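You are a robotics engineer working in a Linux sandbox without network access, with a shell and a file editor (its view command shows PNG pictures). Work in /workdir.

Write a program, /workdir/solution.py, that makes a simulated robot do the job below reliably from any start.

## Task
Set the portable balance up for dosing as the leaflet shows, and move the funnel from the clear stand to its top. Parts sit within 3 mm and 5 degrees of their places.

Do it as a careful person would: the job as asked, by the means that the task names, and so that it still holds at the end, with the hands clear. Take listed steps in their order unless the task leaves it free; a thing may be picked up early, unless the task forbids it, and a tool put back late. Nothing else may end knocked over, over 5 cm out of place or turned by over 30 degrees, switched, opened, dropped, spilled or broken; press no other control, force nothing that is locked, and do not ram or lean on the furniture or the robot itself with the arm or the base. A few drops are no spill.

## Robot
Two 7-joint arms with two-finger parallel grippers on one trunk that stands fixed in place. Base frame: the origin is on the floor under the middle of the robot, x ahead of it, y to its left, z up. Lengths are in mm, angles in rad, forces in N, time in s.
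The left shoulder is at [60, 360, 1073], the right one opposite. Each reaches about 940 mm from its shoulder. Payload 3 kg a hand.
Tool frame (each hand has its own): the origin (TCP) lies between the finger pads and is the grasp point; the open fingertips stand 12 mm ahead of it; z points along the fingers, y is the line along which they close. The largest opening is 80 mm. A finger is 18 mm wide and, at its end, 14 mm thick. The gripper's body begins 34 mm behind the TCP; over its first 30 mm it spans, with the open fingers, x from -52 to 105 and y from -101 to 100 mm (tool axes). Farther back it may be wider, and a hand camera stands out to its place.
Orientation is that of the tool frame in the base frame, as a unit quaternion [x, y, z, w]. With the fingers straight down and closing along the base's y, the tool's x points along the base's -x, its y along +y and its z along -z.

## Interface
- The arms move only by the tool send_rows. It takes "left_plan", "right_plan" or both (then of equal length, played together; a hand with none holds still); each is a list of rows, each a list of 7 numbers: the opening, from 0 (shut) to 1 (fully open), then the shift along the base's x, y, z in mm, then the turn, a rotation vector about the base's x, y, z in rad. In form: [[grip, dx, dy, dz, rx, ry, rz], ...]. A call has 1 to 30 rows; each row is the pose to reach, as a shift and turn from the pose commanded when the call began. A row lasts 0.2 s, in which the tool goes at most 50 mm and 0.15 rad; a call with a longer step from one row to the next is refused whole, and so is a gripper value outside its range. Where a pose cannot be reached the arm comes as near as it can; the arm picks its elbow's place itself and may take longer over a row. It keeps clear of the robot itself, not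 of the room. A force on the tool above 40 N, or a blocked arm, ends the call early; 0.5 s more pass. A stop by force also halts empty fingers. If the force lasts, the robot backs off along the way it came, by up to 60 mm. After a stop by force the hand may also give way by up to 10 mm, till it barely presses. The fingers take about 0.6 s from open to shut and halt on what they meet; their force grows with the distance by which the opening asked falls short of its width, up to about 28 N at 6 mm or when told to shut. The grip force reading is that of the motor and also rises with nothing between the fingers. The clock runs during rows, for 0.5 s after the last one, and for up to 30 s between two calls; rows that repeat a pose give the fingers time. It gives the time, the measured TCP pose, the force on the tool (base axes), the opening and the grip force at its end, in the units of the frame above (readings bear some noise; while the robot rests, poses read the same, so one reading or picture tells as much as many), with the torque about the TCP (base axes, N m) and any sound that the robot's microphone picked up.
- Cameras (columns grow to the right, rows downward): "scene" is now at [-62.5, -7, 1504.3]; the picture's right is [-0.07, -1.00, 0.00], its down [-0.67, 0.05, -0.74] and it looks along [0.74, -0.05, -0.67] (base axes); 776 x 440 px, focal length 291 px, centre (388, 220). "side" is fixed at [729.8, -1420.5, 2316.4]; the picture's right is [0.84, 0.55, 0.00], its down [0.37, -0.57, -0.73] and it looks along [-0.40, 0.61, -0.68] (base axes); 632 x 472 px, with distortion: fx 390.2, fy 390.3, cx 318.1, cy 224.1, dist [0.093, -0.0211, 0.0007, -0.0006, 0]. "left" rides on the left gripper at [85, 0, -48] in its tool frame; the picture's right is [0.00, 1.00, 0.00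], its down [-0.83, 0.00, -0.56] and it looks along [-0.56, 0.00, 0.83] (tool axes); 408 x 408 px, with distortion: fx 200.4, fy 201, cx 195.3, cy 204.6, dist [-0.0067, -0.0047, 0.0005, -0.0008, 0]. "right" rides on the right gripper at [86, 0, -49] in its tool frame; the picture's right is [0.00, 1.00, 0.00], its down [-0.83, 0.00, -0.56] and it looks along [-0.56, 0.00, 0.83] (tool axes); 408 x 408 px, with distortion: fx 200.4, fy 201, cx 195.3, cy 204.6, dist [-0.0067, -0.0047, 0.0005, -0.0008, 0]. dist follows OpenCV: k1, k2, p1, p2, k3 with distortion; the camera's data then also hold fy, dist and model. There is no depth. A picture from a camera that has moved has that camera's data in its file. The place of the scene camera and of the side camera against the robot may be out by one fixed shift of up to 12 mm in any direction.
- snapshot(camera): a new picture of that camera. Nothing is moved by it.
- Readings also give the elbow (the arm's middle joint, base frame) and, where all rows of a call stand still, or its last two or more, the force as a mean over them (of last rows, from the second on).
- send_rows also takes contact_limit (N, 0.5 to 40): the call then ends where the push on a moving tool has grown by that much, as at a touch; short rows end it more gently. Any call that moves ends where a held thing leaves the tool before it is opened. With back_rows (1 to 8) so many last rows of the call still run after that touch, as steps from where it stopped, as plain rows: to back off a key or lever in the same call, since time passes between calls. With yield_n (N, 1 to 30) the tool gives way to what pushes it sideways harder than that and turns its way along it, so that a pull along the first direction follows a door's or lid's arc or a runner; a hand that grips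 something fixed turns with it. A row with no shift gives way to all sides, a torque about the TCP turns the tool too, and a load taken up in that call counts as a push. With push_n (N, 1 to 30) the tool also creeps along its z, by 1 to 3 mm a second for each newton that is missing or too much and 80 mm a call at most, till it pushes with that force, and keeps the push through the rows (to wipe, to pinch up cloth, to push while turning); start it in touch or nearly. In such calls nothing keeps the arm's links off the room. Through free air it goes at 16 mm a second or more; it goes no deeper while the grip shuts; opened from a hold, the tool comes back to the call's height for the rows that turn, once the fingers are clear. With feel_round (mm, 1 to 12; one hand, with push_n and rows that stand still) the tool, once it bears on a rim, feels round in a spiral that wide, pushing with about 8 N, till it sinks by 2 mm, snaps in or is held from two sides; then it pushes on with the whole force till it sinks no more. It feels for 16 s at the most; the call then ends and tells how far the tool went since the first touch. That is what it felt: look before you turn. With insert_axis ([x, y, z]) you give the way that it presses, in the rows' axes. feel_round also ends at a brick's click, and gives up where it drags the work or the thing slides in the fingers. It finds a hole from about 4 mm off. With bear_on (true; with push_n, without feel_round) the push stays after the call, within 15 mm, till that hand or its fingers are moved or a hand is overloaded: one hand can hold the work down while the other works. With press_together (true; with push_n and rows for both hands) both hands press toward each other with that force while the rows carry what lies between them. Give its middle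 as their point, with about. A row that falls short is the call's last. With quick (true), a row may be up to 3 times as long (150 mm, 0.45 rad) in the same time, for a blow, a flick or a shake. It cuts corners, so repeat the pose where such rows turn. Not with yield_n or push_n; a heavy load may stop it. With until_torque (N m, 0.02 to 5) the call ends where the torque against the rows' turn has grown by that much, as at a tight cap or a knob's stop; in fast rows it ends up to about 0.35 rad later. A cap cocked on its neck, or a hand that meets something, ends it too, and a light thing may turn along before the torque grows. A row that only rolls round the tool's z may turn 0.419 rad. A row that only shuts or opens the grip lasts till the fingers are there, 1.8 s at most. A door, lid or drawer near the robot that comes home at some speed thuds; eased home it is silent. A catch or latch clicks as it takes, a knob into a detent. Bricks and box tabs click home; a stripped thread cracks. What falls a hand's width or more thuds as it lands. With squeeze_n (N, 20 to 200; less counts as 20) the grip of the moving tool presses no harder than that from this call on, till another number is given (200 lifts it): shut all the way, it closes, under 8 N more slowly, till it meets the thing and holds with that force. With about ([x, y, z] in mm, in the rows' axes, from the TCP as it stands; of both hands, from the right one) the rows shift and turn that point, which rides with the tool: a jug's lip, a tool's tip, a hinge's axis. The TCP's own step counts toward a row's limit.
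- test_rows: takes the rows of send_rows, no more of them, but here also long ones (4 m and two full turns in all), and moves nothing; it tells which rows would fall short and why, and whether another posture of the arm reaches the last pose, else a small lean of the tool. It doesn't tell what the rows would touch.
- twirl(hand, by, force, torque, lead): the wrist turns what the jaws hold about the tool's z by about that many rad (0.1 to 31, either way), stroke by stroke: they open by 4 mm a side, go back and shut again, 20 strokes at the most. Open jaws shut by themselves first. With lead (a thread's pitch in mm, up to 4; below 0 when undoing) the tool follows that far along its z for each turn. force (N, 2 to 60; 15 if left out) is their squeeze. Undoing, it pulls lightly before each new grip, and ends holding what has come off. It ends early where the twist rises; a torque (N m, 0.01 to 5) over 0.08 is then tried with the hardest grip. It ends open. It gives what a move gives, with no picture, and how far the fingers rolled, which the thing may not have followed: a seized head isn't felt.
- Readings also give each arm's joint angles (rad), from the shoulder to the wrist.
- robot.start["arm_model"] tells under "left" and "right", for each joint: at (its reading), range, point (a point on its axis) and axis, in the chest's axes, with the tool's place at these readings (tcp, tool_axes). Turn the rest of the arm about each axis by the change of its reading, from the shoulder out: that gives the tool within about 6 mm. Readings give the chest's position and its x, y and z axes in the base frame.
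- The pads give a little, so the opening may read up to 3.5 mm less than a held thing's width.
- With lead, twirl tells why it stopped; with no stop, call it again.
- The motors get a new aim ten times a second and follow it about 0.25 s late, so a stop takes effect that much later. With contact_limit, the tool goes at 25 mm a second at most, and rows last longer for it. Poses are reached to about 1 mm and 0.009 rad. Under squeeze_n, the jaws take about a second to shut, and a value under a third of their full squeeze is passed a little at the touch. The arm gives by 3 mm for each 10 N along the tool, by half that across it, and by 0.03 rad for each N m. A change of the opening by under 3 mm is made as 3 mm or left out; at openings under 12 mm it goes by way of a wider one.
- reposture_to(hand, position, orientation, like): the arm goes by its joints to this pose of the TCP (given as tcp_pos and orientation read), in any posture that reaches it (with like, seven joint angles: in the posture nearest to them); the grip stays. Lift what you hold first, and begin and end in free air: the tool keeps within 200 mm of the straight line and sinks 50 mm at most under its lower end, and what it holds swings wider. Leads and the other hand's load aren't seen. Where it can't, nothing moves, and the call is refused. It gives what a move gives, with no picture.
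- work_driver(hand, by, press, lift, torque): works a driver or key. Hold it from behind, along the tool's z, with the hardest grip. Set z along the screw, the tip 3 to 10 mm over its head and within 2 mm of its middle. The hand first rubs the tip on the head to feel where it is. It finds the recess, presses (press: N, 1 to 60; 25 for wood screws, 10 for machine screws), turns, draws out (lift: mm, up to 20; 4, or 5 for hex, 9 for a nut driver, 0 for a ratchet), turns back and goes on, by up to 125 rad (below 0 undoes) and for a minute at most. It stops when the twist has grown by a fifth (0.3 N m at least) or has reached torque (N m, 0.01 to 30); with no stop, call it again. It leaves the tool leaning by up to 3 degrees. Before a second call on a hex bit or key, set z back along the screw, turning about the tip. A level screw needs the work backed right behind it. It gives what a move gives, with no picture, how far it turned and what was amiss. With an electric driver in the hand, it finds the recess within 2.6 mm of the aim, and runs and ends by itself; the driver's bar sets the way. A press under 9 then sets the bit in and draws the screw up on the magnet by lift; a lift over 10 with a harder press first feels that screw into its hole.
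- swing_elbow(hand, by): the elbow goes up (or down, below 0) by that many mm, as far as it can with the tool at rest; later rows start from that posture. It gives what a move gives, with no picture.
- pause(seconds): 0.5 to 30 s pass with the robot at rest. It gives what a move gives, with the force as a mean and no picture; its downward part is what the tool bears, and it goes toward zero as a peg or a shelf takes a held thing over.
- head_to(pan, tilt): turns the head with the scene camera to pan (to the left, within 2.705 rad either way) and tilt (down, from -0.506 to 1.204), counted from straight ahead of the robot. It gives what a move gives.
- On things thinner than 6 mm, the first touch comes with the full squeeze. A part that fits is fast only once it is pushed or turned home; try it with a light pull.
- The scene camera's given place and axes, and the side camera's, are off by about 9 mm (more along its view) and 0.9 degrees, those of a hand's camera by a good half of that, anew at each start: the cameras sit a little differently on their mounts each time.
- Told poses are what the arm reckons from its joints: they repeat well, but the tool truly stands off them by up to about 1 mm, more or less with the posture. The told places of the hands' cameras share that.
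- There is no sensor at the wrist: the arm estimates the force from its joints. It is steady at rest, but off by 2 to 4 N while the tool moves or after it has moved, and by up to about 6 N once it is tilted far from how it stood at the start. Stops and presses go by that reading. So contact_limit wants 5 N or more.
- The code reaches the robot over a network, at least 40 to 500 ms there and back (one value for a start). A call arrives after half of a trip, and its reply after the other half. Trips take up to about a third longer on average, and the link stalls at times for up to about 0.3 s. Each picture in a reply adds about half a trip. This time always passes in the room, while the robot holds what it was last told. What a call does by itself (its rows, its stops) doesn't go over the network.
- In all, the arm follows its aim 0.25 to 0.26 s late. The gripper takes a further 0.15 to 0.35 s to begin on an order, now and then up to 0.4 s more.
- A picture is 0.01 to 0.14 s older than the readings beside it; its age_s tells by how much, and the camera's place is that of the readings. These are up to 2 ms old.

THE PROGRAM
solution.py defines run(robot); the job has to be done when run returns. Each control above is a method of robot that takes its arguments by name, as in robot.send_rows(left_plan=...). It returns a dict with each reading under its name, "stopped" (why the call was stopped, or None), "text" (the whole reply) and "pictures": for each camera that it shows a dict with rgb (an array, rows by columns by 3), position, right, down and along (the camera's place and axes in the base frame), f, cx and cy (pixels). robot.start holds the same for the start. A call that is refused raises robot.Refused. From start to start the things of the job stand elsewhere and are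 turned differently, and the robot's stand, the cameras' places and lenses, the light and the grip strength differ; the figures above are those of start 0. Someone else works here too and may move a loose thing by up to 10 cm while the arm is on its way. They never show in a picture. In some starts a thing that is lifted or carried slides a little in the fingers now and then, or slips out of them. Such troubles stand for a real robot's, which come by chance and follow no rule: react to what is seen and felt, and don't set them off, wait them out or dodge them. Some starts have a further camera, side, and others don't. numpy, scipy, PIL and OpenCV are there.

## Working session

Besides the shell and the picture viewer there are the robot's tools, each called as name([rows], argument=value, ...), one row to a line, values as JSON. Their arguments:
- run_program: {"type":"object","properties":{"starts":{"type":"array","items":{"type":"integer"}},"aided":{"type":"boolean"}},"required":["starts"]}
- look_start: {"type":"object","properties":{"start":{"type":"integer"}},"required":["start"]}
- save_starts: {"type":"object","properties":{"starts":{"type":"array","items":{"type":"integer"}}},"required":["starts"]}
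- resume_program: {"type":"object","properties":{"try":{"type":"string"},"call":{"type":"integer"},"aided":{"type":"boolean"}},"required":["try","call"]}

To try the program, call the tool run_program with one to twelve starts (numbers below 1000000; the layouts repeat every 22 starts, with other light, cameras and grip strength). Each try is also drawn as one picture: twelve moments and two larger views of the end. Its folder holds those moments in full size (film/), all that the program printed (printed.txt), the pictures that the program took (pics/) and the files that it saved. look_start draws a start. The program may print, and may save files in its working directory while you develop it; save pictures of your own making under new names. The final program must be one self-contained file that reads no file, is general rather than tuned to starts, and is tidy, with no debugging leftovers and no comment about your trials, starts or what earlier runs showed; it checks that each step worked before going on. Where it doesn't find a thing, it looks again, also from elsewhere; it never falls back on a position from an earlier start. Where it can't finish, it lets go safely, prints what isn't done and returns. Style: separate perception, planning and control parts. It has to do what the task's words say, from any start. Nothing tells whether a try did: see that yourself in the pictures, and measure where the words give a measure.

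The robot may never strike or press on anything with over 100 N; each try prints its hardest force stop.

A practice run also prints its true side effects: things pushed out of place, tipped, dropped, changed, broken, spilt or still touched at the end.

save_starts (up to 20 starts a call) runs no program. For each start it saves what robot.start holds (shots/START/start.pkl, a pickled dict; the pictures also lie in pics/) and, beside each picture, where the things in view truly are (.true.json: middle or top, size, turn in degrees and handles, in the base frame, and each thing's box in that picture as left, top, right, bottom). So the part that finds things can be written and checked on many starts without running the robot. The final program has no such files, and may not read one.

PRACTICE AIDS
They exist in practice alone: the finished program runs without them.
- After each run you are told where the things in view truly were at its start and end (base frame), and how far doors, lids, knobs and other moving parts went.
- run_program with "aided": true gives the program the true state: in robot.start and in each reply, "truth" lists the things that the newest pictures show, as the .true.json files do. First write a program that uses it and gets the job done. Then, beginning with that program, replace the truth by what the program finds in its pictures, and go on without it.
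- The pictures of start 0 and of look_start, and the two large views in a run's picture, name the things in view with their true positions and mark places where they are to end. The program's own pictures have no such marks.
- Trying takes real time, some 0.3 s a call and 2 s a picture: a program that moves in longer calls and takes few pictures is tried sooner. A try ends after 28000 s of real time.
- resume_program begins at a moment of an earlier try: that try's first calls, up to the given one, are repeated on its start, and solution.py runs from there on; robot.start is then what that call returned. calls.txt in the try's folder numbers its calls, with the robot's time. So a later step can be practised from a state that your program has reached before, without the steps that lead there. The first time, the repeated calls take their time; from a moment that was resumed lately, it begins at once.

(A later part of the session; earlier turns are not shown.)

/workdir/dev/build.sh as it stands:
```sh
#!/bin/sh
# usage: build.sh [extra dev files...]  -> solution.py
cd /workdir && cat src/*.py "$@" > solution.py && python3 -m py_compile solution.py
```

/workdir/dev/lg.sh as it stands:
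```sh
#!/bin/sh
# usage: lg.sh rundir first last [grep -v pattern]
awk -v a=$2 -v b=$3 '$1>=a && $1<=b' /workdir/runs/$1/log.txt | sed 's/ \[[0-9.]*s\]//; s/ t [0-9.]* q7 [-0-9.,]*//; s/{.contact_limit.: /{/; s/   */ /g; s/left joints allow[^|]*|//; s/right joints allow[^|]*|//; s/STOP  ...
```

```bash
cd /workdir && cat src/e_scene.py src/g_control.py
```

```text
USUAL_BENCH_HEIGHT = 725.0
NEAREST_BENCH_EDGE = 450
WORK_AREA = ((520, 1040), (-520, 420))
TOLERANCE = (3.0, 5.0)
MOST_OVERLAP = 6.0
MOST_MOVED = 130.0
# The support that a thing needs to count as seen; glass shows fewer of its edges.
ENOUGH_SUPPORT = {"balance": 0.35, "lid": 0.42, "rack": 0.35, "pane": 0.3, "pan": 0.3, "cup": 0.36,
                  "funnel": 0.19, "vial": 0.27, "bench": 0.4}


class Scene:
    """What is known of the bench and the things on it, and of how the cameras sit on the hands."""

    def __init__(self):
        self.bench, self.bench_edge = USUAL_BENCH_HEIGHT, frame(NEAREST_BENCH_EDGE * X)
        self.mounts = {"left": np.eye(4), "right": np.eye(4)}
        self.waiting = {shape: [Thing(shape, np.eye(4))] for shape in WAITING_HEIGHT}
        self.waiting[PANE] = [Thing(PANE, slot) for slot in RACK_SLOTS]
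        self.balance, self.rack = self.waiting[BALANCE][0], self.waiting[RACK][0]
        self.stand = Thing(STAND, np.eye(4))
        self.unfound = [self.waiting[shape][0] for shape in WAITING_HEIGHT]
        self.seated = {}

    @property
    def things(self):
        return [*itertools.chain(*self.waiting.values()), *self.seated.values(), self.stand]

    def beside(self, *left_out):
        return [thing for thing in self.things if thing not in left_out] + [Thing(BACK_OF_BENCH, frame(self.bench * Z))]

    def obstacles(self, *left_out):
        return self.beside(*left_out) + [Thing(BENCH, raised(self.bench_edge, self.bench))]

    def holder_of(self, seat):
        return next(thing for thing in (self.balance, *self.seated.values()) if thing.shape is seat.holder)

    def place_of(self, seat):
        return self.holder_of(seat).pose @ seat.pose

    def is_tumbled(self, thing):
        """Whether it is a pane that doesn't stand in one of the rack's slots."""
        slips = (twist_between(nearest_like(PANE, self.rack.pose @ slot, thing.pose), thing.pose) for slot in RACK_SLOTS)
        return thing.shape is PANE and not any(np.less(sizes(slip * (0.1, 1, 1, 1, 1, 1)), 4).all() for slip in slips)

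    def ready(self, shape):
        """The waiting things of that shape which stand as they should."""
        return [thing for thing in self.waiting[shape] if not self.is_tumbled(thing)]

    def free_slots(self):
        slots = [self.rack.pose @ slot for slot in RACK_SLOTS]
        return [slot for slot in slots if all(abs(apply(inverse(slot), pane.position)[1]) > 15
                                              for pane in self.waiting[PANE])]

    def company(self, thing):
        """The things that move when this one is moved."""
        groups = ([self.balance, *self.seated.values()], [self.rack, *self.ready(PANE)],
                  [self.stand, *self.waiting[CUP], *self.waiting[FUNNEL]])
        return next((group for group in groups if thing in group), [thing])

    def move(self, thing, pose):
        step = pose @ inverse(thing.pose)
        for member in self.company(thing):
            member.pose = step @ member.pose

    def stand_in(self, thing):
        """A copy of the thing to try poses with; the rack's has the panes in it."""
        return joined(thing, self.ready(PANE)) if thing is self.rack else Thing(thing.shape, thing.pose)

    def is_seen(self, views, thing, others=None):
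        return support(views, thing, others or self.things) >= ENOUGH_SUPPORT[thing.shape.name]

    def calibrate(self, views):
        """Fits the cameras' mounts and the bench's height to the things that are easy to see."""
        for view in views:
            view.pose = view.told @ self.mounts[view.camera]
        plain = []
        for shape in (BALANCE, RACK, LID, PAN, CUP):
            model = self.stand_in(self.waiting[shape][0]).shape
            plain += [Thing(model, pose) for pose in
                      search(views, model, self.bench + WAITING_HEIGHT[shape], WORK_AREA, 4, 1)]
        for tolerances in ((8, 6, 4, 3, 2), (2, 1.5, 1, 1)):
            self.bench += fit(views, dict.fromkeys(plain, ON_BENCH), (), tolerances, VIEW_SLACK, self.mounts)
            plain = [thing for thing in plain if self.is_seen(views, thing, plain)]

    def seek(self, views, thing):
        """Searches the whole work area for a waiting thing."""
        if thing.shape is PANE:
            return self.seek_pane(views, thing)
        model, heights, known = self.stand_in(thing).shape, [WAITING_HEIGHT[thing.shape]], thing not in self.unfound
        heights += OTHER_HEIGHTS.get(thing.shape, ()) if known else ()
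        poses = [pose for height in heights for pose in search(views, model, self.bench + height, WORK_AREA, 1.5, 8)]
        if known and thing in (self.balance, self.rack):
            poses = [pose for pose in poses if distance(pose, thing.pose) < MOST_MOVED]
        pose = self.best_of(views, thing, poses + known * [thing.pose])
        if pose is None:
            return False
        pose = nearest_like(thing.shape, pose, thing.pose)
        if thing is self.rack or known and abs(pose[2, 3] - thing.position[2]) < 5:
            self.move(thing, pose)
        thing.pose = pose
        if not known:
            self.unfound.remove(thing)
            if thing.shape in (CUP, FUNNEL):
                self.place_stand()
        return True

    def seek_pane(self, views, pane):
        """Searches for the rack, and then for a pane that may lie in any way, which takes several views."""
        if len(views) < 3:
            return False
        self.waiting[PANE].remove(pane)
        self.seek(views, self.rack)
        self.seek_bench_edge(views)
        others = self.obstacles()
        panes, y = [other for other in others if other.shape is PANE], pane.position[1]
        views = [painted_out(view, panes) for view in views]
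        guesses = search_tumbled(views, self.bench, ((NEAREST_BENCH_EDGE, WORK_AREA[0][1]), (y - 300, y + 300)))
        guesses += [slot @ frame(k * X) for slot in self.free_slots() for k in (-14, 0, 14)]
        trials = [Thing(PANE, guess) for guess in guesses]
        trials = [trial for trial in trials if clearance([trial], others, 0) > -2.5 * MOST_OVERLAP]
        for trial in trials:
            fit(views, {trial: slack(4, 3, PANE_MIDDLE)}, others)
        trials = [trial for trial in trials if clearance([trial], others, 0) > -MOST_OVERLAP]
        best = max(trials, key=lambda trial: support(views, trial, others, 1000), default=None)
        found = best is not None and self.is_seen(views, best, others)
        if found:
            pane.pose = best.pose if best.pose[2, 2] > 0 else best.pose @ PANE_UPSIDE_DOWN
        self.waiting[PANE].append(pane)
        return found

    def seek_bench_edge(self, views):
        trials = [Thing(BENCH, frame((x, 0, self.bench))) for x in range(NEAREST_BENCH_EDGE, 650, 20)]
        for trial in trials:
            fit(views, {trial: slack((10, 0.01, 0.01), (0.01, 0.01, 2))}, self.things, (12, 8, 4, 2))
        best = max(trials, key=lambda trial: support(views, trial, self.things))
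        if self.is_seen(views, best):
            self.bench_edge = raised(best.pose, -self.bench)

    def best_of(self, views, thing, guesses):
        """The thing's pose, refined from the best of the guesses; None if the views bear none of them out."""
        model, others = self.stand_in(thing).shape, self.obstacles(thing)
        trials = [Thing(model, guess) for guess in guesses]
        for trial in trials:
            fit(views, {trial: ON_BENCH}, others, COARSE_TO_FINE[1:])
        strangers = [other for other in self.things if other not in self.company(thing)]
        trials = [trial for trial in trials if clearance([trial], strangers, 0) > -MOST_OVERLAP]
        best = max(trials, key=lambda trial: support(views, trial, others), default=None)
        return best.pose if best and self.is_seen(views, best, others) else None

    def confirm(self, views, thing):
        """Refines a waiting thing's pose, if the views show it about where it was."""
        if thing in self.ready(PANE):
            self.confirm(views, self.rack)
        trial, others = self.stand_in(thing), self.obstacles(thing)
        if thing.shape is PANE:
            fit(views, {trial: TUMBLED if self.is_tumbled(thing) else IN_RACK}, others, COARSE_TO_FINE[2:])
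        else:
            fit(views, {trial: ON_BENCH}, others, view_slack=LONE_VIEW_SLACK)
        if distance(trial.pose, thing.pose) > 8 or not self.is_seen(views, trial, others):
            return False
        if thing in (self.balance, self.rack):
            self.move(thing, trial.pose)
        thing.pose = trial.pose
        return True

    def place_stand(self):
        """Infers the clear stand from the cup and the funnel in it."""
        cup, funnel = self.waiting[CUP][0].position, self.waiting[FUNNEL][0].position
        (x, y, _), line = (cup + funnel) / 2, cup - funnel
        self.stand.pose = upright((x, y, self.bench), np.degrees(np.arctan2(line[1], line[0])))

    def fit_with_holder(self, views, part, freedom, seat, tolerances):
        """Fits the part together with its holder and the balance, so that the errors common to them drop out."""
        slacks = {self.holder_of(seat): slack((1.5, 1.5, 0.7), (0.2, 0.2, 1)),
                  self.balance: slack((1.5, 1.5, 0.3), (0.1, 0.1, 1)), part: freedom}
        foot = self.balance.position[2]
        fit(views, slacks, self.things, tolerances, VIEW_SLACK)
        self.balance.pose = upright((*self.balance.position[:2], foot), yaw_of(self.balance.pose))

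    def measure_held(self, views, load, tool, seat):
        """Measures how the part lies in the fingers, where it may have slid. Tells whether it was seen."""
        part, holder = load.thing, self.holder_of(seat)
        in_fingers = slack(*load.looseness, inverse(load.taken))
        trials = [Thing(part.shape, raised(tool @ load.taken, -slide)) for slide in range(0, 26, 5)]
        for trial in trials:
            fit(views, {trial: in_fingers}, self.things, COARSE_TO_FINE[1:-1])
        best = max(trials, key=lambda trial: support(views, trial, self.things))
        part.pose = tool @ load.between_pads(inverse(tool) @ best.pose)
        self.fit_with_holder(views, part, in_fingers, seat, COARSE_TO_FINE[1:])
        load.in_hand = inverse(tool) @ part.pose
        return self.is_seen(views, part) and self.is_seen(views, holder, self.things + [part])

    def measure_seated(self, views, part, seat):
        """How far a part that was let go lies from its seat, in mm and degrees; inf if it isn't there."""
        middle = frame(part.shape.height / 2 * Z)
        place = nearest_like(part.shape, self.place_of(seat), part.pose)
        trials = [Thing(part.shape, raised(place, height)) for height in (0, 0, seat.depth / 2)]
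        for trial, freedom, first in zip(trials, (1.5, 3, 3), (3, 0, 0)):
            fit(views, {trial: slack(freedom, freedom, middle)}, self.things, COARSE_TO_FINE[first:])
        part.pose = max(trials, key=lambda trial: support(views, trial, self.things)).pose
        self.fit_with_holder(views, part, slack(1, 1, middle), seat, COARSE_TO_FINE[3:])
        if not self.is_seen(views, part):
            return np.inf, np.inf
        place = nearest_like(part.shape, self.place_of(seat), part.pose)
        return sizes(twist_between(place @ middle, part.pose @ middle))


def nearest_like(shape, place, pose):
    """Of the poses in which the shape fills the place alike, the one that is turned most like the pose."""
    relative = place[:3, :3].T @ pose[:3, :3]
    spin = np.degrees(np.arctan2(relative[1, 0] - relative[0, 1], relative[0, 0] + relative[1, 1]))
    return place @ upright((0, 0, 0), spin - wrap(spin, shape.period) if shape.period else spin)

# ======================================================================================
# Control
# ======================================================================================

MOST_ROWS = 30
GENTLE_CONTACT, FIRM_CONTACT = 7.0, 12.0


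class Trouble(Exception):
    """A step went wrong, and may be tried again."""


class Stuck(Exception):
    """The job can't be finished."""


class Arm:
    """One arm: what it was last told and what it last reported."""

    def __init__(self, robot, side):
        self.robot, self.side = robot, side
        start = robot.start
        chest = frame(start["chest position"], np.array(start["chest axes"]).T)
        self.reach = Reach(side, apply(chest, start["arm_model"][side]["point"][0]))
        self.read(start)
        self.aim, self.opening = self.pose, self.width
        self.load = None

    def read(self, reply):
        def reading(name):
            return np.array(reply[f"{self.side}_{name}"], float)
        self.pose = frame(reading("tcp_pos"), Rotation.from_quat(reading("orientation")).as_matrix())
        self.width, self.force, self.elbow = float(reading("grip_width")), reading("ft_force"), reading("elbow")

    def row_to(self, pose):
        return [float(v) for v in (self.opening / FULL_OPENING, *(pose - self.aim)[:3, 3],
                                   *rotvec(pose[:3, :3] @ self.aim[:3, :3].T))]

    def bodies(self):
        wrist, _ = self.reach.wrist_and_elbow(self.pose)
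        return [Thing(hand_shape(round(self.width)), self.pose), forearm_thing(wrist, self.elbow)]

    @property
    def lost_load(self):
        return self.load is not None and not GRIPS[self.load.thing.shape].is_met_by(self.width)

    def can_follow(self, path):
        """Asks the robot whether its joints allow the path, from the posture that the arm is in."""
        rows = np.array([self.row_to(pose) for pose in path[::-1][::len(path) // MOST_ROWS + 1][::-1]])
        for last, row in zip(rows, rows[1:]):
            if np.linalg.norm(row[4:] - last[4:]) > np.pi:
                row[4:] -= 2 * np.pi * unit(row[4:])
        return "fall short" not in self.robot.test_rows(**{f"{self.side}_plan": rows.tolist()})["text"]

    def feel_to(self, pose, step, limit=GENTLE_CONTACT):
        """Moves along a line, easing in and out. Tells whether it got there without meeting anything."""
        path = self.reach.line(self.aim, pose, step, max(step / 4, 1))
        ease_in = self.reach.line(self.aim, path[0], step / 2, max(step / 8, 1))[:-1]
        return drive({self: ease_in + path + path[-1:]}, limit)

    def move_to(self, pose, step=5.0, limit=FIRM_CONTACT):
        if not self.feel_to(pose, step, limit):
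            raise Trouble(f"the {self.side} arm met something")

    def settle(self, pose):
        """Moves to the pose, and takes out what is left between it and the measured one."""
        self.move_to(pose)
        for _ in range(3):
            miss = twist_between(self.pose, pose)
            if np.linalg.norm(miss[:3]) < 0.6 and np.degrees(np.linalg.norm(miss[3:])) < 0.25:
                break
            self.move_to(nudged(self.aim, miss))

    def set_opening(self, opening):
        self.opening = float(np.clip(opening, 0, FULL_OPENING))
        drive({self: [self.aim] * 3})


def drive(paths, limit=None, push=None):
    """Takes each arm through its poses, one a row and all together, till the force has grown by the
    limit, or keeping up a push along the fingers. Tells whether they got there."""
    options = {name: value for name, value in (("contact_limit", limit), ("push_n", push)) if value}
    length = max(map(len, paths.values()))
    paths = {arm: list(path) + [path[-1]] * (length - len(path)) for arm, path in paths.items()}
    robot = next(iter(paths)).robot
    for first in range(0, length, MOST_ROWS):
        parts = {arm: path[first:first + MOST_ROWS] for arm, path in paths.items()}
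        plans = {f"{arm.side}_plan": [arm.row_to(pose) for pose in part] for arm, part in parts.items()}
        try:
            reply = robot.send_rows(**plans, **options)
        except robot.Refused as refusal:
            raise Trouble(f"a move was refused: {refusal}") from refusal
        arrived = not reply["stopped"]
        for arm, part in parts.items():
            arm.read(reply)
            miss = twist_between(arm.pose, part[-1])
            on_aim = np.linalg.norm(miss[:3]) < 12 and np.linalg.norm(miss[3:]) < 0.08
            arm.aim = part[-1] if on_aim and not reply["stopped"] and not push else arm.pose
            arrived &= on_aim
            if arm.lost_load:
                raise Trouble(f"the {arm.load.thing.shape.name} slipped out of the fingers")
        if not arrived:
            return False
    return True
```

```bash
cd /workdir && W=200 dev/lg.sh 040_start8 70 113
```

```text
70 rows l 12 [ 0. 0. -36.8] g20 {7.0} -> [649.1 210.5 819.2] f [-0.3 1. 1.3] w 19.8
71 is_seen rack True (671.3 200.9 724.9 y32.2 l0.0) 0.67 err [-0.7 1.9 -0.1] yaw -58.0 tilt 0
71 is_seen pane True (660.7 217.8 732.9 y32.3 l0.0) 0.70 err [-0.3 1.8 -0.1] yaw 32.0 tilt 0
72 rows l 3 [0. 0. 0.] g0 -> [649. 210.3 819.1] f [-0.1 0.3 1.4] w 2.7
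73 rows l 9 [ 0. 0. 30.] g0 {12.0} -> [649.1 210.5 848.9] f [0.9 1.8 0. ] w 2.7
73 MOVED pane rack [-2. 4. 0. 0.]
74 rows l 9 [ 0. 0. 139.3] g0 -> [649.3 211. 988.4] f [ 1. 0.3 -1.6] w 2.7
76 rows l 13 [ 124. -305.5 -0.2] g0 -> [773.2 -94.8 987.8] f [ 0.2 1.4 -0.5] w 2.7
77 rows l 2 [ 0. 0. -1.] g0 {12.0} -> [773.4 -94.8 986.9] f [-0.2 0.7 -1.2] w 2.7
79 is_seen pane True (787.3 -90.1 900.6 y15.0 l0.5) 0.51 0.53 err [ 1.4 0.5 -0.4] yaw 15.0 tilt 0
79 is_seen balance True (772.2 -35.0 724.9 y14.8 l0.0) 0.69 0.74 err [ 0.2 1.3 -0.1] yaw -75.0 tilt 0
79 measure_held pane True off seat [ 0.5 0. 130.1 0.5 -0.1 0.1] slid [0.6 0.4 0. ]
80 rows l 8 [ -0.4 0.3 -25. ] g0 {12.0} -> [773. -94.7 962.4] f [ 1.1 0.2 -0.8] w 2.7
81 rows l 2 [-0.1 0.5 -0.2] g0 {12.0} -> [773. -94.7 962.4] f [ 0.7 0.2 -1.2] w 2.7
83 is_seen pane True (786.9 -90.8 876.1 y14.9 l0.1) 0.27 0.63 err [0.8 0.2 0.1] yaw 15.0 tilt 0
83 is_seen balance True (772.3 -35.0 724.9 y14.8 l0.0) 0.79 0.74 err [ 0.3 1.4 -0.1] yaw -75.0 tilt 0
83 measure_held pane True off seat [ -0.1 -0.6 105.5 -0.1 -0.1 0.1] slid [0.6 0.5 0.1]
84 rows l 11 [ 0. 0. -13.] g0 {7.0} -> [773. -94.5 948.9] f [-1.5 0.9 0. ] w 2.7
85 rows l 30 [ 0. 0. -86.1] g0 {10} -> [772.6 -94.1 862.1] f [ 0. 2.2 -1.1] w 2.7
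86 rows l 3 [ 0. 0. -5.9] g0 {10} -> [772.4 -94.5 857.3] f [ 0.2 2.7 -1.6] w 2.7
87 rows l 3 [0. 0. 0.] g20 -> [772.5 -94.4 857.2] f [ 0.2 2.6 -0.7] w 19.8
88 rows l 15 [ 0. 0. 61.7] g20 {12.0} -> [772.8 -93.7 918.6] f [ 0.8 2.2 -2.3] w 19.8
90 is_seen pane True (788.3 -90.9 770.6 y12.9 l1.4) 0.47 0.79 err [ 1.1 -0.2 -0.4] yaw 15.0 tilt 0
90 measure_seated the right pane in its slots [1.5 2.4] [ 1.3 -1.5 0.1 -0. -1.4 -1.9]
90 TROUBLE the pane does not seem to sit right
90 PRINT Trying again, as the pane does not seem to sit right.
91 rows l 3 [0. 0. 0.] g32 -> [772.8 -93.8 918.4] f [ 0.9 2.3 -2.4] w 31.8
92 rows r 3 [0. 0. 0.] g80 -> [ 807.3 -286.6 1039.8] f [-0.7 2.1 -0.2] w 79.5
94 is_seen balance True (772.1 -34.1 724.9 y14.9 l0.0) 0.65 0.66 err [ 0.1 2.2 -0.1] yaw -75.0 tilt 0
94 seek balance True (772.1 -34.1 724.9 y14.9 l0.0)
96 is_seen pane True (787.0 -90.4 769.9 y15.1 l0.4) 0.42 0.79 err [ 1. 0.9 -1.1] yaw 15.0 tilt 0
96 measure_seated the right pane in its slots [0.9 0.5] [ 0.2 -0.8 -0.7 -0.3 0.1 0.3]
96 plan_step the front pane in its slots left cost 0.5 grasp [-0.6 0. 80.4] pick [32.2 10. -0. ] spare 239 place [-75.2 10. 0. ] spare 59 whole True
98 rows l 10 [-134. 345.2 -3.1] g20 -> [638.4 251. 915.4] f [-0.5 0.9 1.3] w 19.8
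100 rows r 11 [-213.7 100.8 -50.6] g80 -> [ 593.7 -185.6 989.3] f [0.5 2.2 1.1] w 79.5
100 post_observer [ 593.7 -185.6 989.3] [48.1 35.5 -0.2]
101 is_seen rack True (670.7 202.5 724.9 y32.4 l0.0) 0.81 err [-0.3 1.5 -0.1] yaw -58.0 tilt 0
101 is_seen pane True (638.5 253.2 732.9 y32.4 l0.0) 0.74 err [-0.5 2.2 -0.1] yaw 32.0 tilt 0
102 rows l 7 [ -0.8 1.5 -61. ] g20 -> [638. 252.8 855. ] f [0.8 0.5 0.2] w 19.8
103 is_seen rack True (671.5 202.8 724.9 y32.6 l0.0) 0.89 err [ 0.5 1.8 -0.1] yaw -58.0 tilt 0
103 is_seen pane True (639.2 253.4 732.9 y32.5 l0.0) 0.79 err [ 0.2 2.4 -0.1] yaw 32.0 tilt 0
104 rows l 2 [0.7 0.2 0. ] g20 {12.0} -> [638.1 252.7 855.1] f [0.9 0.6 0.8] w 19.8
105 rows l 2 [ 0.6 0.4 -0.8] g20 {12.0} -> [639.3 253.4 853.9] f [ 0.3 -0.4 -0.6] w 19.8
106 rows l 2 [-0.6 -0.3 0.4] g20 {12.0} -> [638.3 253.3 853.8] f [ 0.4 0. -0.5] w 19.8
107 rows l 2 [ 0.4 -0.2 0.5] g20 {12.0} -> [639. 252.8 854.4] f [ 0.3 0.2 -0.9] w 19.8
108 rows l 13 [ 0. 0. -41.] g20 {7.0} -> [639.2 253. 813.8] f [-2.5 0.9 1.4] w 19.8
109 is_seen rack True (671.1 203.0 724.9 y32.5 l0.0) 0.88 err [ 0.1 2. -0.1] yaw -58.0 tilt 0
109 is_seen pane True (638.9 253.6 732.9 y32.4 l0.1) 0.73 err [-0.2 2.6 -0.1] yaw 32.0 tilt 0
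110 rows l 3 [0. 0. 0.] g0 -> [639.1 253. 813.9] f [-2.3 0.8 1.3] w 2.7
111 rows l 9 [ 0. 0. 30.] g0 {12.0} -> [638.5 253.3 844.1] f [-0.7 -1.4 -2.6] w 2.7
112 rows l 9 [ 0. 0. 138.7] g0 -> [638.9 252.8 949.7] f [ 0.4 1.7 -0.6] w 0.0 STOP 7 (left hand): the held thing left the tool; the commanded pose is now the measured one
112 TEXT  stopped in row 7 (left hand): the held thing left the tool; the commanded pose is now the measured one
112 ODD [('glass pane', [416.0, 207.0, 370.0], 168.0, 49), ('glass pane', [717.0, 96.0, 741.0], 31.0, 107)]
112 TROUBLE the pane slipped out of the fingers
112 PRINT Trying again, as the pane slipped out of the fingers.
113 rows l 3 [0. 0. 0.] g12 -> [639. 252.7 949.6] f [ 0.1 1.6 -0.3] w 12.0
113 TEXT  heard: thud, thud
113 ODD [('glass pane', [385.0, -64.0, 1.0], 15.0, 90), ('glass pane', [717.0, 96.0, 741.0], 31.0, 107)]
```

View /workdir/runs/040_start8/film.png

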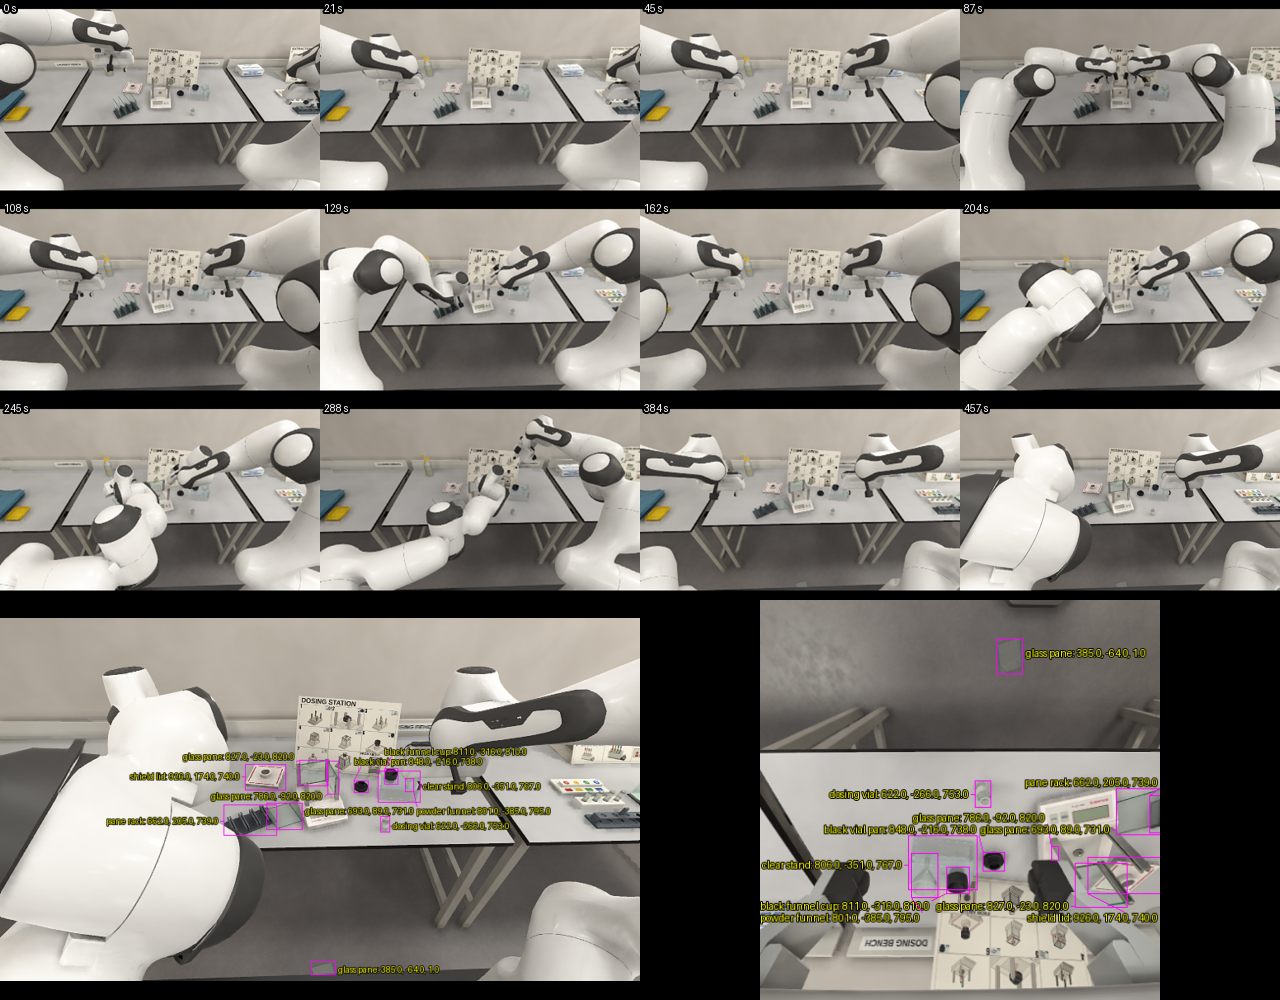

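```bash
cd /workdir && W=200 dev/lg.sh 040_start8 113 999 | grep -v "^[0-9]* rows [lr] [0-9]* .*g80" | head -70
```

```text
113 rows l 3 [0. 0. 0.] g12 -> [639. 252.7 949.6] f [ 0.1 1.6 -0.3] w 12.0
113 TEXT  heard: thud, thud
113 ODD [('glass pane', [385.0, -64.0, 1.0], 15.0, 90), ('glass pane', [717.0, 96.0, 741.0], 31.0, 107)]
116 is_seen balance True (772.7 -36.0 724.9 y14.8 l0.0) 0.00 0.79 err [ 0.7 0.3 -0.1] yaw -75.0 tilt 0
116 seek balance True (772.7 -36.0 724.9 y14.8 l0.0)
117 seek pane False (639.3 252.8 732.9 y32.1 l0.2)
142 is_seen rack True (670.5 202.7 724.9 y32.2 l0.0) 0.91 err [ 0.5 1.7 -0.1] yaw -58.0 tilt 0
142 seek rack True (670.5 202.7 724.9 y32.2 l0.0)
142 is_seen bench True (550.9 0.0 724.9 y0.1 l0.0) 0.91
142 seek_bench_edge (550.9 0.0 -0.0 y0.1 l0.0)
142 is_seen pane True (702.4 133.7 736.2 y30.7 l80.3) 0.33 err [-38.8 79.5 3.4] yaw 31.0 tilt 107
142 seek pane True (702.4 133.7 736.2 y30.7 l80.3)
142 plan_step NONE
142 plan_pinch NONE
142 plan_pane_drag 0 4 [733.5 66.8 747.8] [-90. 10. 0.] -> [697.5 54.8 747.8] [-90. 10. 0.]
146 rows l 14 [ 233.3 -263.4 -236.7] g0 -> [733.1 66.9 788.1] f [-2.3 0.6 -0.5] w 0.0
147 is_seen pane True (742.3 57.5 727.2 y30.8 l72.9) 0.52 err [1.4 1.8 0.6] yaw 31.0 tilt 107
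148 rows l 19 [ 0. 0. -48.] g0 {7.0} -> [734.5 66.7 748.6] f [-0.8 1. 3.1] w 0.0 STOP 17 (left hand): the force on the tool changed by as much as was asked; the commanded pose now lies on the row's li
148 TEXT  stopped in row 17 (left hand): the force on the tool changed by as much as was asked; the commanded pose now lies on the row's line, as far along as the tool got
148 ODD [('glass pane', [385.0, -64.0, 1.0], 15.0, 90), ('glass pane', [718.0, 96.0, 740.0], 31.0, 107)]
149 rows l 9 [-37. -11.9 0. ] g0 {'push_n': 8.0} -> [699. 55.8 743.8] f [4.5 6.2 5.4] w 0.0
149 ODD [('glass pane', [385.0, -64.0, 1.0], 15.0, 90), ('glass pane', [694.0, 90.0, 731.0], 29.0, 96)]
149 MOVED pane rack [-9. 3. 0. -3.]
150 rows l 7 [ 0. 0. 40.] g0 -> [695.5 55. 778.3] f [ 0. 5. -1.8] w 0.0
150 ODD [('glass pane', [385.0, -64.0, 1.0], 15.0, 90), ('glass pane', [693.0, 89.0, 731.0], 28.0, 96)]
152 seek pane False (706.3 45.5 727.2 y30.8 l72.9)
174 is_seen rack True (661.8 206.0 724.9 y28.5 l0.0) 0.87 err [-0.2 1. -0.1] yaw -62.0 tilt 0
174 seek rack True (661.8 206.0 724.9 y28.5 l0.0)
174 is_seen bench True (550.8 0.0 724.9 y0.1 l0.0) 0.86
174 seek_bench_edge (550.8 0.0 -0.0 y0.1 l0.0)
174 is_seen pane True (716.4 47.9 726.5 y28.4 l84.6) 0.64 err [0.2 1.8 0.1] yaw 28.0 tilt 96
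174 seek pane True (716.4 47.9 726.5 y28.4 l84.6)
174 plan_step NONE
174 plan_pinch NONE
174 plan_pane_drag NONE
174 TROUBLE STUCK the pane can't be taken where it lies
174 PRINT Stopped the pane can't be taken where it lies
```

```bash
cd /workdir && cat src/c_shapes.py && cat dev/res.sh dev/x_resume.py
```

```text
SIDES = ((X, Y), (Y, -X), (-X, -Y), (-Y, X))
DECK, POST_TOP, POST_INNER, POST_OUTER, SLOT = 45.7, 146.0, 49.2, 63.2, 57.1
PLATE = 12.8
RACK_SLOTS = [frame((0, y, 8.0)) for y in (-60, -20, 20, 60)]


def balance_shape():
    """The origin lies under the spindle, and the display is on the side of -x."""
    body = [(x, k * y, z) for k in (-1, 1) for x, y, z in
            ((-136, 76, 0), (76, 76, 0), (-136, 74, 19), (76, 76, 25), (-76, 70, 43), (-68, 70, DECK),
             (70, 70, DECK))]
    solids, edges = [Solid(body)], []
    faces = ((POST_OUTER, 1), (POST_INNER, -1))
    for u, v in SIDES:
        solids.append(Solid([a * u + b * v + z * Z for a, _ in faces for b, _ in faces
                             for z in (DECK, POST_TOP)]))
        for (a, out_a), (b, out_b) in itertools.product(faces, faces):
            foot = a * u + b * v
            edges.append(corner(foot + (DECK + 2) * Z, foot + (POST_TOP - 3) * Z, out_a * u, out_b * v, DARK))
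        for p, q in ((u, v), (v, u)):
            foot = SLOT * p + POST_INNER * q
            edges.append(stripe(foot + (DECK + 4) * Z, foot + (POST_TOP - 8) * Z, -q, 4, DARK))
    tray = [border(47.2 * u - 40 * v + DECK * Z, 47.2 * u + 40 * v + DECK * Z, Z, u, DARK) for u, v in SIDES]
    high, low, left, right = np.array([-86.95, 0, 39.65]), np.array([-112.35, 0, 29.7]), 57.3 * Y, -13.3 * Y
    up = unit(high - low)
    sides = ((high + left, high + right, up), (low + left, low + right, -up),
             (high + left, low + left, Y), (high + right, low + right, -Y))
    display = [border(a, b, np.cross(up, Y), outward, DARK) for a, b, outward in sides]
    green = [border((a - 2 * outward) * (1, 1, 0) + 35 * Z, (b - 2 * outward) * (1, 1, 0) + 35 * Z, Z,
                    outward, GREEN) for a, b, outward in sides]
    return Shape("balance", solids, edges + tray + display + [ring(12.8, 47, 1, ANY)], marks=green + tray)


def pan_shape():
    """Its glossy wall fades into the ground when seen steeply, so the foot counts only from the side."""
    foot = hoop(27.8, 0.6, -1, DARK)
    foot["faces"] = unit(foot["faces"] - 0.25 * Z)
    return Shape("pan", [drum((28, 0), (28, 13)), drum((16.5, 13), (16.5, 26))],
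                 [foot, ring(27.65, 12.7, 1, DARK, outline=True), ring(15.9, 26, 1, DARK, outline=True),
                  hoop(14.2, 26, 1, LIGHT)],
                 [((27.8, 2), (27.8, 12), DARK), ((16.5, 15), (16.5, 25), DARK)],
                 [ring(28.5, 7, 1, DARK)], period=0)


def vial_shape():
    rim = ring(8.75, 57.3, 1, LIGHT, width=2.5)
    return Shape("vial", [drum((12.4, 0), (12.4, 39), (9.5, 57))],
                 [rim, ring(7.5, 57.3, 1, LIGHT, inward=True), hoop(12.4, 35.3, 1, ANY),
                  hoop(12.4, 19.7, -1, ANY), hoop(11.5, 0.5, -1, ANY)],
                 [((12.2, 3), (12.2, 17), ANY), ((12.5, 21), (12.5, 34), ANY),
                  ((12.3, 39), (9.3, 47), ANY), ((9.3, 48), (9.3, 56), ANY)],
                 [rim], opaque=False, period=0)


def pane_shape():
    """The pane spans x and z. Its green edges show from outside, and through the glass from either side."""
    edges = []
    for k, z in ((-1, 1.1), (1, 96.9)):
        edges += [stripe((-51, 0, z), (51, 0, z), face, 3.5, DARK_GREEN) for face in (k * Z, Y, -Y)]
        edges += [stripe((k * 52.8, 0, 5), (k * 52.8, 0, 93), face, 2.5, DARK_GREEN) for face in (k * X, Y, -Y)]
        edges += 4 * [border((j * 53, 0, z - 1), (j * 53, 0, z + 1), face, j * X, DARK_GREEN)
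                      for j in (-1, 1) for face in (Y, -Y)]
    top = stripe((-51, 0, 96.9), (51, 0, 96.9), Z, 3.5, GREEN)
    return Shape("pane", [box((-53, 53), (-1.5, 1.5), (0, 98))], edges, marks=[top], opaque=False, period=180)


def rack_shape():
    """The panes stand across y."""
    edges, marks = [], []
    for (u, v), (out, half) in zip(SIDES, 2 * ((42, 82), (84, 40))):
        a, b = out * u - half * v, out * u + half * v
        edges += [corner(a + 6.3 * Z, b + 6.3 * Z, Z, u, DARK), corner(a, b, -Z, u, DARK)]
        marks.append(border(a + 3 * Z, b + 3 * Z, Z, u, DARK))
    ribs = [box((-41, 41), slot[1, 3] + k * np.array([2.2, 6.3]), (6.3, 28)) for slot in RACK_SLOTS for k in (-1, 1)]
    return Shape("rack", [box((-42, 42), (-84, 84), (0, 6.3)), *ribs], edges, marks=marks, period=180)


def lid_shape():
    lines, edges = [], [ring(24.5, 28.9, 1, LIGHT), ring(17.4, 28.9, 1, DARK)]
    for u, v in SIDES:
        middle, rim = 59.15 * u + PLATE * Z, 67.9 * u + PLATE * Z
        lines.append(stripe(middle - 50 * v, middle + 50 * v, Z, 3.5, RED))
        edges.append(corner(rim - 66 * v, rim + 66 * v, Z, u, ANY))
        edges += 3 * [corner(67.9 * (u + v) + Z, 67.9 * (u + v) + 12 * Z, u, v, ANY)]
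    return Shape("lid", [box((-68, 68), (-68, 68), (0, PLATE)), drum((24.5, PLATE), (24.5, 29))],
                 lines + edges, 2 * [((24.5, 15), (24.5, 28), ANY)], lines, period=90)


def cup_shape():
    return Shape("cup", [drum((17, 0), (17, 20)), drum((24, 20), (24, 42))],
                 [ring(23.75, 42, 1, DARK, outline=True), ring(23.75, 20, -1, DARK, outline=True),
                  ring(16.5, 0.8, -1, DARK, outline=True)],
                 [((23.75, 21), (23.75, 41), DARK), ((16.85, 4), (16.85, 19), DARK)],
                 [ring(25, 32, 1, DARK)], period=0)


def funnel_shape():
    rim = ring(27.1, 91.8, 1, LIGHT, width=2.0)
    return Shape("funnel", [drum((5, 0), (5, 42)), drum((5, 42), (28, 86), (28, 92))],
                 [rim, hoop(27.3, 89.3, -1, LIGHT), *2 * [hoop(5, 0.2, -1, ANY)]],
                 [((5, 2), (5, 36), ANY), ((6.6, 45), (24.9, 80), DARK)], [rim], opaque=False, period=0)


@functools.cache
def hand_shape(opening, whole=True):
    """The gripper in the tool frame: whole, or only those parts that its own camera can see."""
    body = [(j * x, k * 102, z) for x, z in ((14, -34), (24, -45), (31, -75), (31, -126))
            for j in (-1, 1) for k in (-1, 1)]
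    solids = [Solid(body)]
    if whole:
        solids += [box((-52, -28), (-16, 16), (-92, -52)), box((70, 105), (-16, 16), (-70, -34)),
                   box((28, 70), (-6, 6), (-62, -48)), drum((52, -126), (52, -280))]
    for k in (-1, 1):
        for sections in (((9, 0, 14, 12), (9, 0, 15, -6)), ((9, 5, 16, -6), (11, 9, 27, -34))):
            solids.append(Solid([(j * x, k * (opening / 2 + y), z) for x, *ys, z in sections
                                 for j in (-1, 1) for y in ys]))
    return Shape("hand", solids)


BALANCE, PAN, VIAL, PANE = balance_shape(), pan_shape(), vial_shape(), pane_shape()
LID, CUP, FUNNEL, RACK = lid_shape(), cup_shape(), funnel_shape(), rack_shape()
PANE_MIDDLE, PANE_UPSIDE_DOWN = frame(PANE.height / 2 * Z), frame(PANE.height * Z, turn(X, 180))
PANE_OUTLINE = ((-53, 0, 1), (53, 0, 1), (53, 0, 97), (-53, 0, 97))
STAND = Shape("stand", [box((-72, 72), (-38, 38), (0, 84))], opaque=False)
FOREARM = Shape("forearm", [drum((45, -60), (75, -25), (70, 400))])

BENCH = Shape("bench", [box((0, 950), (-1200, 1200), (-200, 0))],
              [border((0, -400, 0), (0, 450, 0), Z, -X, ANY)], opaque=False)
BACK_OF_BENCH = Shape("back of the bench", [box((1020, 1400), (-1200, 1200), (0, 400))], opaque=False)

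# The height of each thing's foot over the bench while it waits for its turn, and where else it may
# come to stand after a fall.
WAITING_HEIGHT = {BALANCE: 0, RACK: 0, LID: 0, PAN: 0, CUP: 64, FUNNEL: 24, VIAL: 0}
OTHER_HEIGHTS = {CUP: (0, STAND.height), LID: (RACK.height,)}


@dataclass(eq=False)
class Seat:
    """A part's place on its holder. It enters from straight above, over the given depth, when it is
    lined up within the play (mm and degrees)."""
    name: str
    part: Shape
    holder: Shape
    pose: np.ndarray
    depth: float
    play: tuple


SEATS = [Seat("the pan on the spindle", PAN, BALANCE, upright((0, 0, 49)), 6, (0.6, 1.5)),
         Seat("the vial in the pan", VIAL, PAN, upright((0, 0, 14)), 12, (0.9, 1.5)),
         *[Seat(f"the {name} pane in its slots", PANE, BALANCE,
                upright((0, 0, DECK), yaw) @ upright((SLOT, 0, 0), 90), POST_TOP - DECK, (0.8, 0.7))
           for name, yaw in (("back", 0), ("right", -90), ("front", 180), ("left", 90))],
         Seat("the lid on the posts", LID, BALANCE, upright((0, 0, 140)), 6, (0.8, 0.8)),
         Seat("the cup in the lid's collar", CUP, LID, upright((0, 0, 10)), 19, (0.8, 1.5)),
         Seat("the funnel in the cup", FUNNEL, CUP, upright((0, 0, -26)), 68, (1.5, 2.0))]


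#!/bin/sh
# usage: res.sh try fellcall [hook] [extra files] -> builds a solution that goes on after a fall
t=$1; n=$2; h=$3; shift; shift; [ $# -gt 0 ] && shift
echo "{\"try\":\"$t\",\"fell\":$n,\"hook\":\"$h\"}" > /workdir/dev/resume.json
/workdir/dev/build.sh dev/trace.py dev/x_resume.py "$@"


# ---- experiment: goes on from the moment after a pane fell (not part of the final program)
import json as _json
_R=_json.load(open('/workdir/dev/resume.json'))
def _restore(job):
    d='/workdir/runs/'+_R['try']; sc=job.scene
    ev=[e for e in _pickle.load(open(d+'/events.pkl','rb')) if e['n']<_R['fell'] and e['things'][0][0]=='pane'][-1]
    sc.mounts,sc.bench,sc.unfound=ev['mounts'],ev['bench'],[]
    by={s.name:s for s in (BALANCE,PAN,VIAL,PANE,LID,CUP,FUNNEL,RACK,STAND)}; sc.waiting[PANE]=[]
    things=[Thing(by[n],p) for n,p in ev['things']]; lost=things[0]
    for t in things:
        if t.shape is STAND: sc.stand.pose=t.pose
        elif t.shape is PANE: sc.waiting[PANE].append(t)
        else: sc.waiting[t.shape][0].pose=t.pose
    for seat in SEATS:
        try: place=sc.place_of(seat)
        except StopIteration: continue
        for t in list(sc.waiting[seat.part]):
            if distance(t.pose,place)<6: sc.waiting[seat.part].remove(t); sc.seated[seat]=t
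    job.balance_home=sc.balance.pose
    return lost
def _run(robot):
    robot.start=dict(robot.start,arm_model=_pickle.load(open('/workdir/shots/0/start.pkl','rb'))['arm_model'])
    job=Job(robot); lost=_restore(job)
    try:
        job.free_hands(); job.find_again(lost,[])
        if _R.get('hook'): return globals()[_R['hook']](job,lost)
        for seat in SEATS:
            if seat.part is PANE and seat not in job.scene.seated: job.fill(seat)
    except (Stuck,Trouble) as r: print('Stopped',r)
    job.withdraw()
```

```bash
cd /workdir && for s in 0 10 2 4 6 9 3; do echo == $s; grep -n "ODD" runs/037_start$s/log.txt | awk '{$1=$1};1' | cut -c1-150 | awk '!seen[$3 $4 $5 $6 $7 $8 $9]++' | head -6; done; dev/res.sh 037_start0 141
```

```text
== 0
150:140 ODD [('glass pane', [661.0, 80.0, 727.0], -38.0, 90)]
151:141 ODD [('glass pane', [661.0, 80.0, 726.0], -38.0, 90)]
== 10
81:80 ODD [('glass pane', [564.0, 300.0, 727.0], -92.0, 91)]
82:81 ODD [('glass pane', [564.0, 300.0, 726.0], -92.0, 90)]
== 2
79:76 ODD [('glass pane', [703.0, 56.0, 787.0], -14.0, 45)]
== 4
207:191 ODD [('glass pane', [691.0, 166.0, 755.0], 6.0, 90)]
208:192 ODD [('glass pane', [691.0, 166.0, 754.0], 6.0, 90)]
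== 6
81:80 ODD [('glass pane', [913.0, 189.0, 754.0], -156.0, 104)]
82:81 ODD [('glass pane', [917.0, 177.0, 742.0], -165.0, 109)]
270:193 ODD [('glass pane', [917.0, 177.0, 742.0], -165.0, 109), ('glass pane', [647.0, 77.0, 727.0], 20.0, 90)]
== 9
== 3
```

resume_program(try="037_start0", call=141, aided=true)

```text
start 0: the program ran to its end; ended at 625 s after 205 calls; force stops 0; side effects: none; picture: runs/041_start0/film.png
truly, at the start (base frame, mm): black vial pan middle [618.0, -160.0, 738.0], turned -79.0 degrees; dosing vial middle [679.0, -326.0, 753.0], turned -109.0 degrees; glass pane middle [722.0, 281.0, 782.0], turned -3.0 degrees; glass pane middle [720.0, 241.0, 782.0], turned -3.0 degrees; glass pane middle [718.0, 201.0, 782.0], turned -3.0 degrees; glass pane middle [716.0, 161.0, 782.0], turned -3.0 degrees; shield lid middle [864.0, 125.0, 740.0], turned -85.0 degrees; black funnel cup middle [843.0, -267.0, 810.0], turned -74.0 degrees; powder funnel middle [862.0, -334.0, 795.0], turned -74.0 degrees; pane rack middle [719.0, 221.0, 739.0], turned -93.0 degrees; clear stand middle [853.0, -301.0, 767.0], turned -74.0 degrees; portable balance middle [780.0, -50.0, 798.0], turned -90.0 degrees
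truly, at the end (base frame, mm): black vial pan middle [618.0, -160.0, 738.0], turned -79.0 degrees; dosing vial middle [679.0, -326.0, 753.0], turned -109.0 degrees; glass pane middle [714.0, -63.0, 820.0], turned -76.0 degrees; glass pane middle [755.0, 7.0, 820.0], turned 14.0 degrees; glass pane middle [784.0, -103.0, 820.0], turned 14.0 degrees; glass pane middle [824.0, -34.0, 820.0], turned -76.0 degrees; shield lid middle [864.0, 125.0, 740.0], turned -85.0 degrees; black funnel cup middle [843.0, -267.0, 810.0], turned -74.0 degrees; powder funnel middle [862.0, -334.0, 795.0], turned -74.0 degrees; pane rack middle [719.0, 221.0, 739.0], turned -93.0 degrees; clear stand middle [853.0, -301.0, 767.0], turned -74.0 degrees
```

```bash
cd /workdir && W=190 dev/lg.sh 041_start0 1 999 | grep -n "plan_p\|seek pane\|TROUBLE\|MOVED\|ODD\|push_n\|measure_seated\|measure_held" | awk '!seen[$2 $3 $4 $5 $6 $7 $8]++' | cut -d: -f2- | tail -32; dev/res.sh 037_start10 81
```

```text
27 seek pane True (691.4 119.9 726.7 y-37.8 l89.6)
48 measure_held pane True off seat [ -1.3 0.8 130.5 0.3 -0.4 0.3] slid [-0.3 0.6 -0.1]
54 measure_held pane True off seat [ -0.4 0.1 105.5 -0.1 0.1 0.2] slid [-0.4 0.4 -0.9]
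61 measure_seated the front pane in its slots [0.3 0.3] [ 0.3 0.4 -0.2 0.2 -0.2 -0.1]
61 plan_pinch NONE
61 plan_pane_drag 40 8 [661.1 82.9 740.6] [-30. -0. 0.] -> [577.1 82.9 740.6] [-30. -0. 0.]
67 ODD [('glass pane', [661.0, 79.0, 726.0], -38.0, 90)]
68 rows l 21 [-84. -1.1 0. ] g40 {'push_n': 8.0} -> [578.3 81.2 740.7] f [ 1.8 -1.3 7.8] w 39.7
68 ODD [('glass pane', [583.0, 78.0, 726.0], -38.0, 90)]
69 ODD [('glass pane', [582.0, 78.0, 726.0], -38.0, 90)]
71 seek pane False (607.2 120.4 727.1 y-37.8 l89.7)
93 seek pane True (552.4 40.7 726.5 y-37.4 l89.3)
93 plan_pinch left cost 8.8 skew -65 depth 26 grasp [-24. 0. 84.] tool [-37.4 0.8 25.7]
103 ODD [('glass pane', [605.0, 103.0, 726.0], -46.0, 90)]
104 TROUBLE the pane was not between the fingers
110 seek pane False (612.1 118.4 727.9 y-37.5 l90.6)
132 seek pane True (640.4 139.1 726.9 y-45.3 l89.9)
132 plan_pane_drag 40 4 [604.6 105.8 740.5] [ 0. -0. 0.] -> [568.6 105.8 740.5] [ 0. -0. 0.]
138 ODD [('glass pane', [606.0, 103.0, 726.0], -46.0, 90)]
139 rows l 9 [-35.9 -0.1 0. ] g40 {'push_n': 8.0} -> [569.2 105.1 740.7] f [ 2.5 -0.2 6.3] w 40.0
139 ODD [('glass pane', [573.0, 102.0, 726.0], -45.0, 90)]
140 ODD [('glass pane', [572.0, 102.0, 726.0], -45.0, 90)]
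142 seek pane False (604.5 139.2 727.5 y-45.4 l90.2)
164 seek pane True (537.8 69.1 727.0 y-45.1 l90.0)
164 plan_pinch left cost 7.5 skew -50 depth 26 grasp [-12. 0. 84.] tool [-45.1 0.6 40. ]
176 ODD [('glass pane', [590.0, 118.0, 761.0], -47.0, 45)]
177 ODD [('glass pane', [598.0, 126.0, 769.0], -46.0, 40)]
178 ODD [('glass pane', [598.0, 127.0, 799.0], -46.0, 40)]
179 ODD [('glass pane', [597.0, 126.0, 934.0], -46.0, 40)]
186 measure_held pane True off seat [ 3.5 1.6 122.9 0.2 -1. 0.2] SLIDE [ 2.4 1.1 -7.9]
192 measure_held pane True off seat [ 0.4 0.3 105.3 -0.1 -0.2 0.2] SLIDE [ 2.6 1. -7.5]
199 measure_seated the left pane in its slots [0.5 0.6] [ 0.4 0.2 -0.3 -0.1 -0.6 -0.1]
```

resume_program(try="037_start10", call=81, aided=true)

```text
start 10: the program ran to its end; ended at 407 s after 159 calls; force stops 0; side effects: dose pane0 is still touched; picture: runs/042_start10/film.png
truly, at the start (base frame, mm): black vial pan middle [636.0, -226.0, 738.0], turned -53.0 degrees; dosing vial middle [742.0, -205.0, 753.0], turned -100.0 degrees; glass pane middle [666.0, 251.0, 782.0], turned 9.0 degrees; glass pane middle [672.0, 211.0, 782.0], turned 9.0 degrees; glass pane middle [678.0, 172.0, 782.0], turned 9.0 degrees; glass pane middle [685.0, 132.0, 782.0], turned 9.0 degrees; shield lid middle [885.0, 179.0, 740.0], turned -84.0 degrees; black funnel cup middle [868.0, -253.0, 810.0], turned -97.0 degrees; powder funnel middle [860.0, -323.0, 795.0], turned -97.0 degrees; pane rack middle [675.0, 191.0, 739.0], turned -81.0 degrees; portable balance middle [780.0, -50.0, 798.0], turned -90.0 degrees; clear stand middle [864.0, -289.0, 767.0], turned -97.0 degrees
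truly, at the end (base frame, mm): black vial pan middle [636.0, -226.0, 738.0], turned -53.0 degrees; dosing vial middle [742.0, -205.0, 753.0], turned -100.0 degrees; glass pane middle [495.0, -330.0, 982.0], turned -180.0 degrees; glass pane middle [833.0, -10.0, 820.0], turned -74.0 degrees; glass pane middle [795.0, -79.0, 820.0], turned 16.0 degrees; glass pane middle [723.0, -41.0, 820.0], turned -74.0 degrees; shield lid middle [885.0, 179.0, 740.0], turned -84.0 degrees; black funnel cup middle [868.0, -253.0, 810.0], turned -97.0 degrees; powder funnel middle [860.0, -323.0, 795.0], turned -97.0 degrees
```

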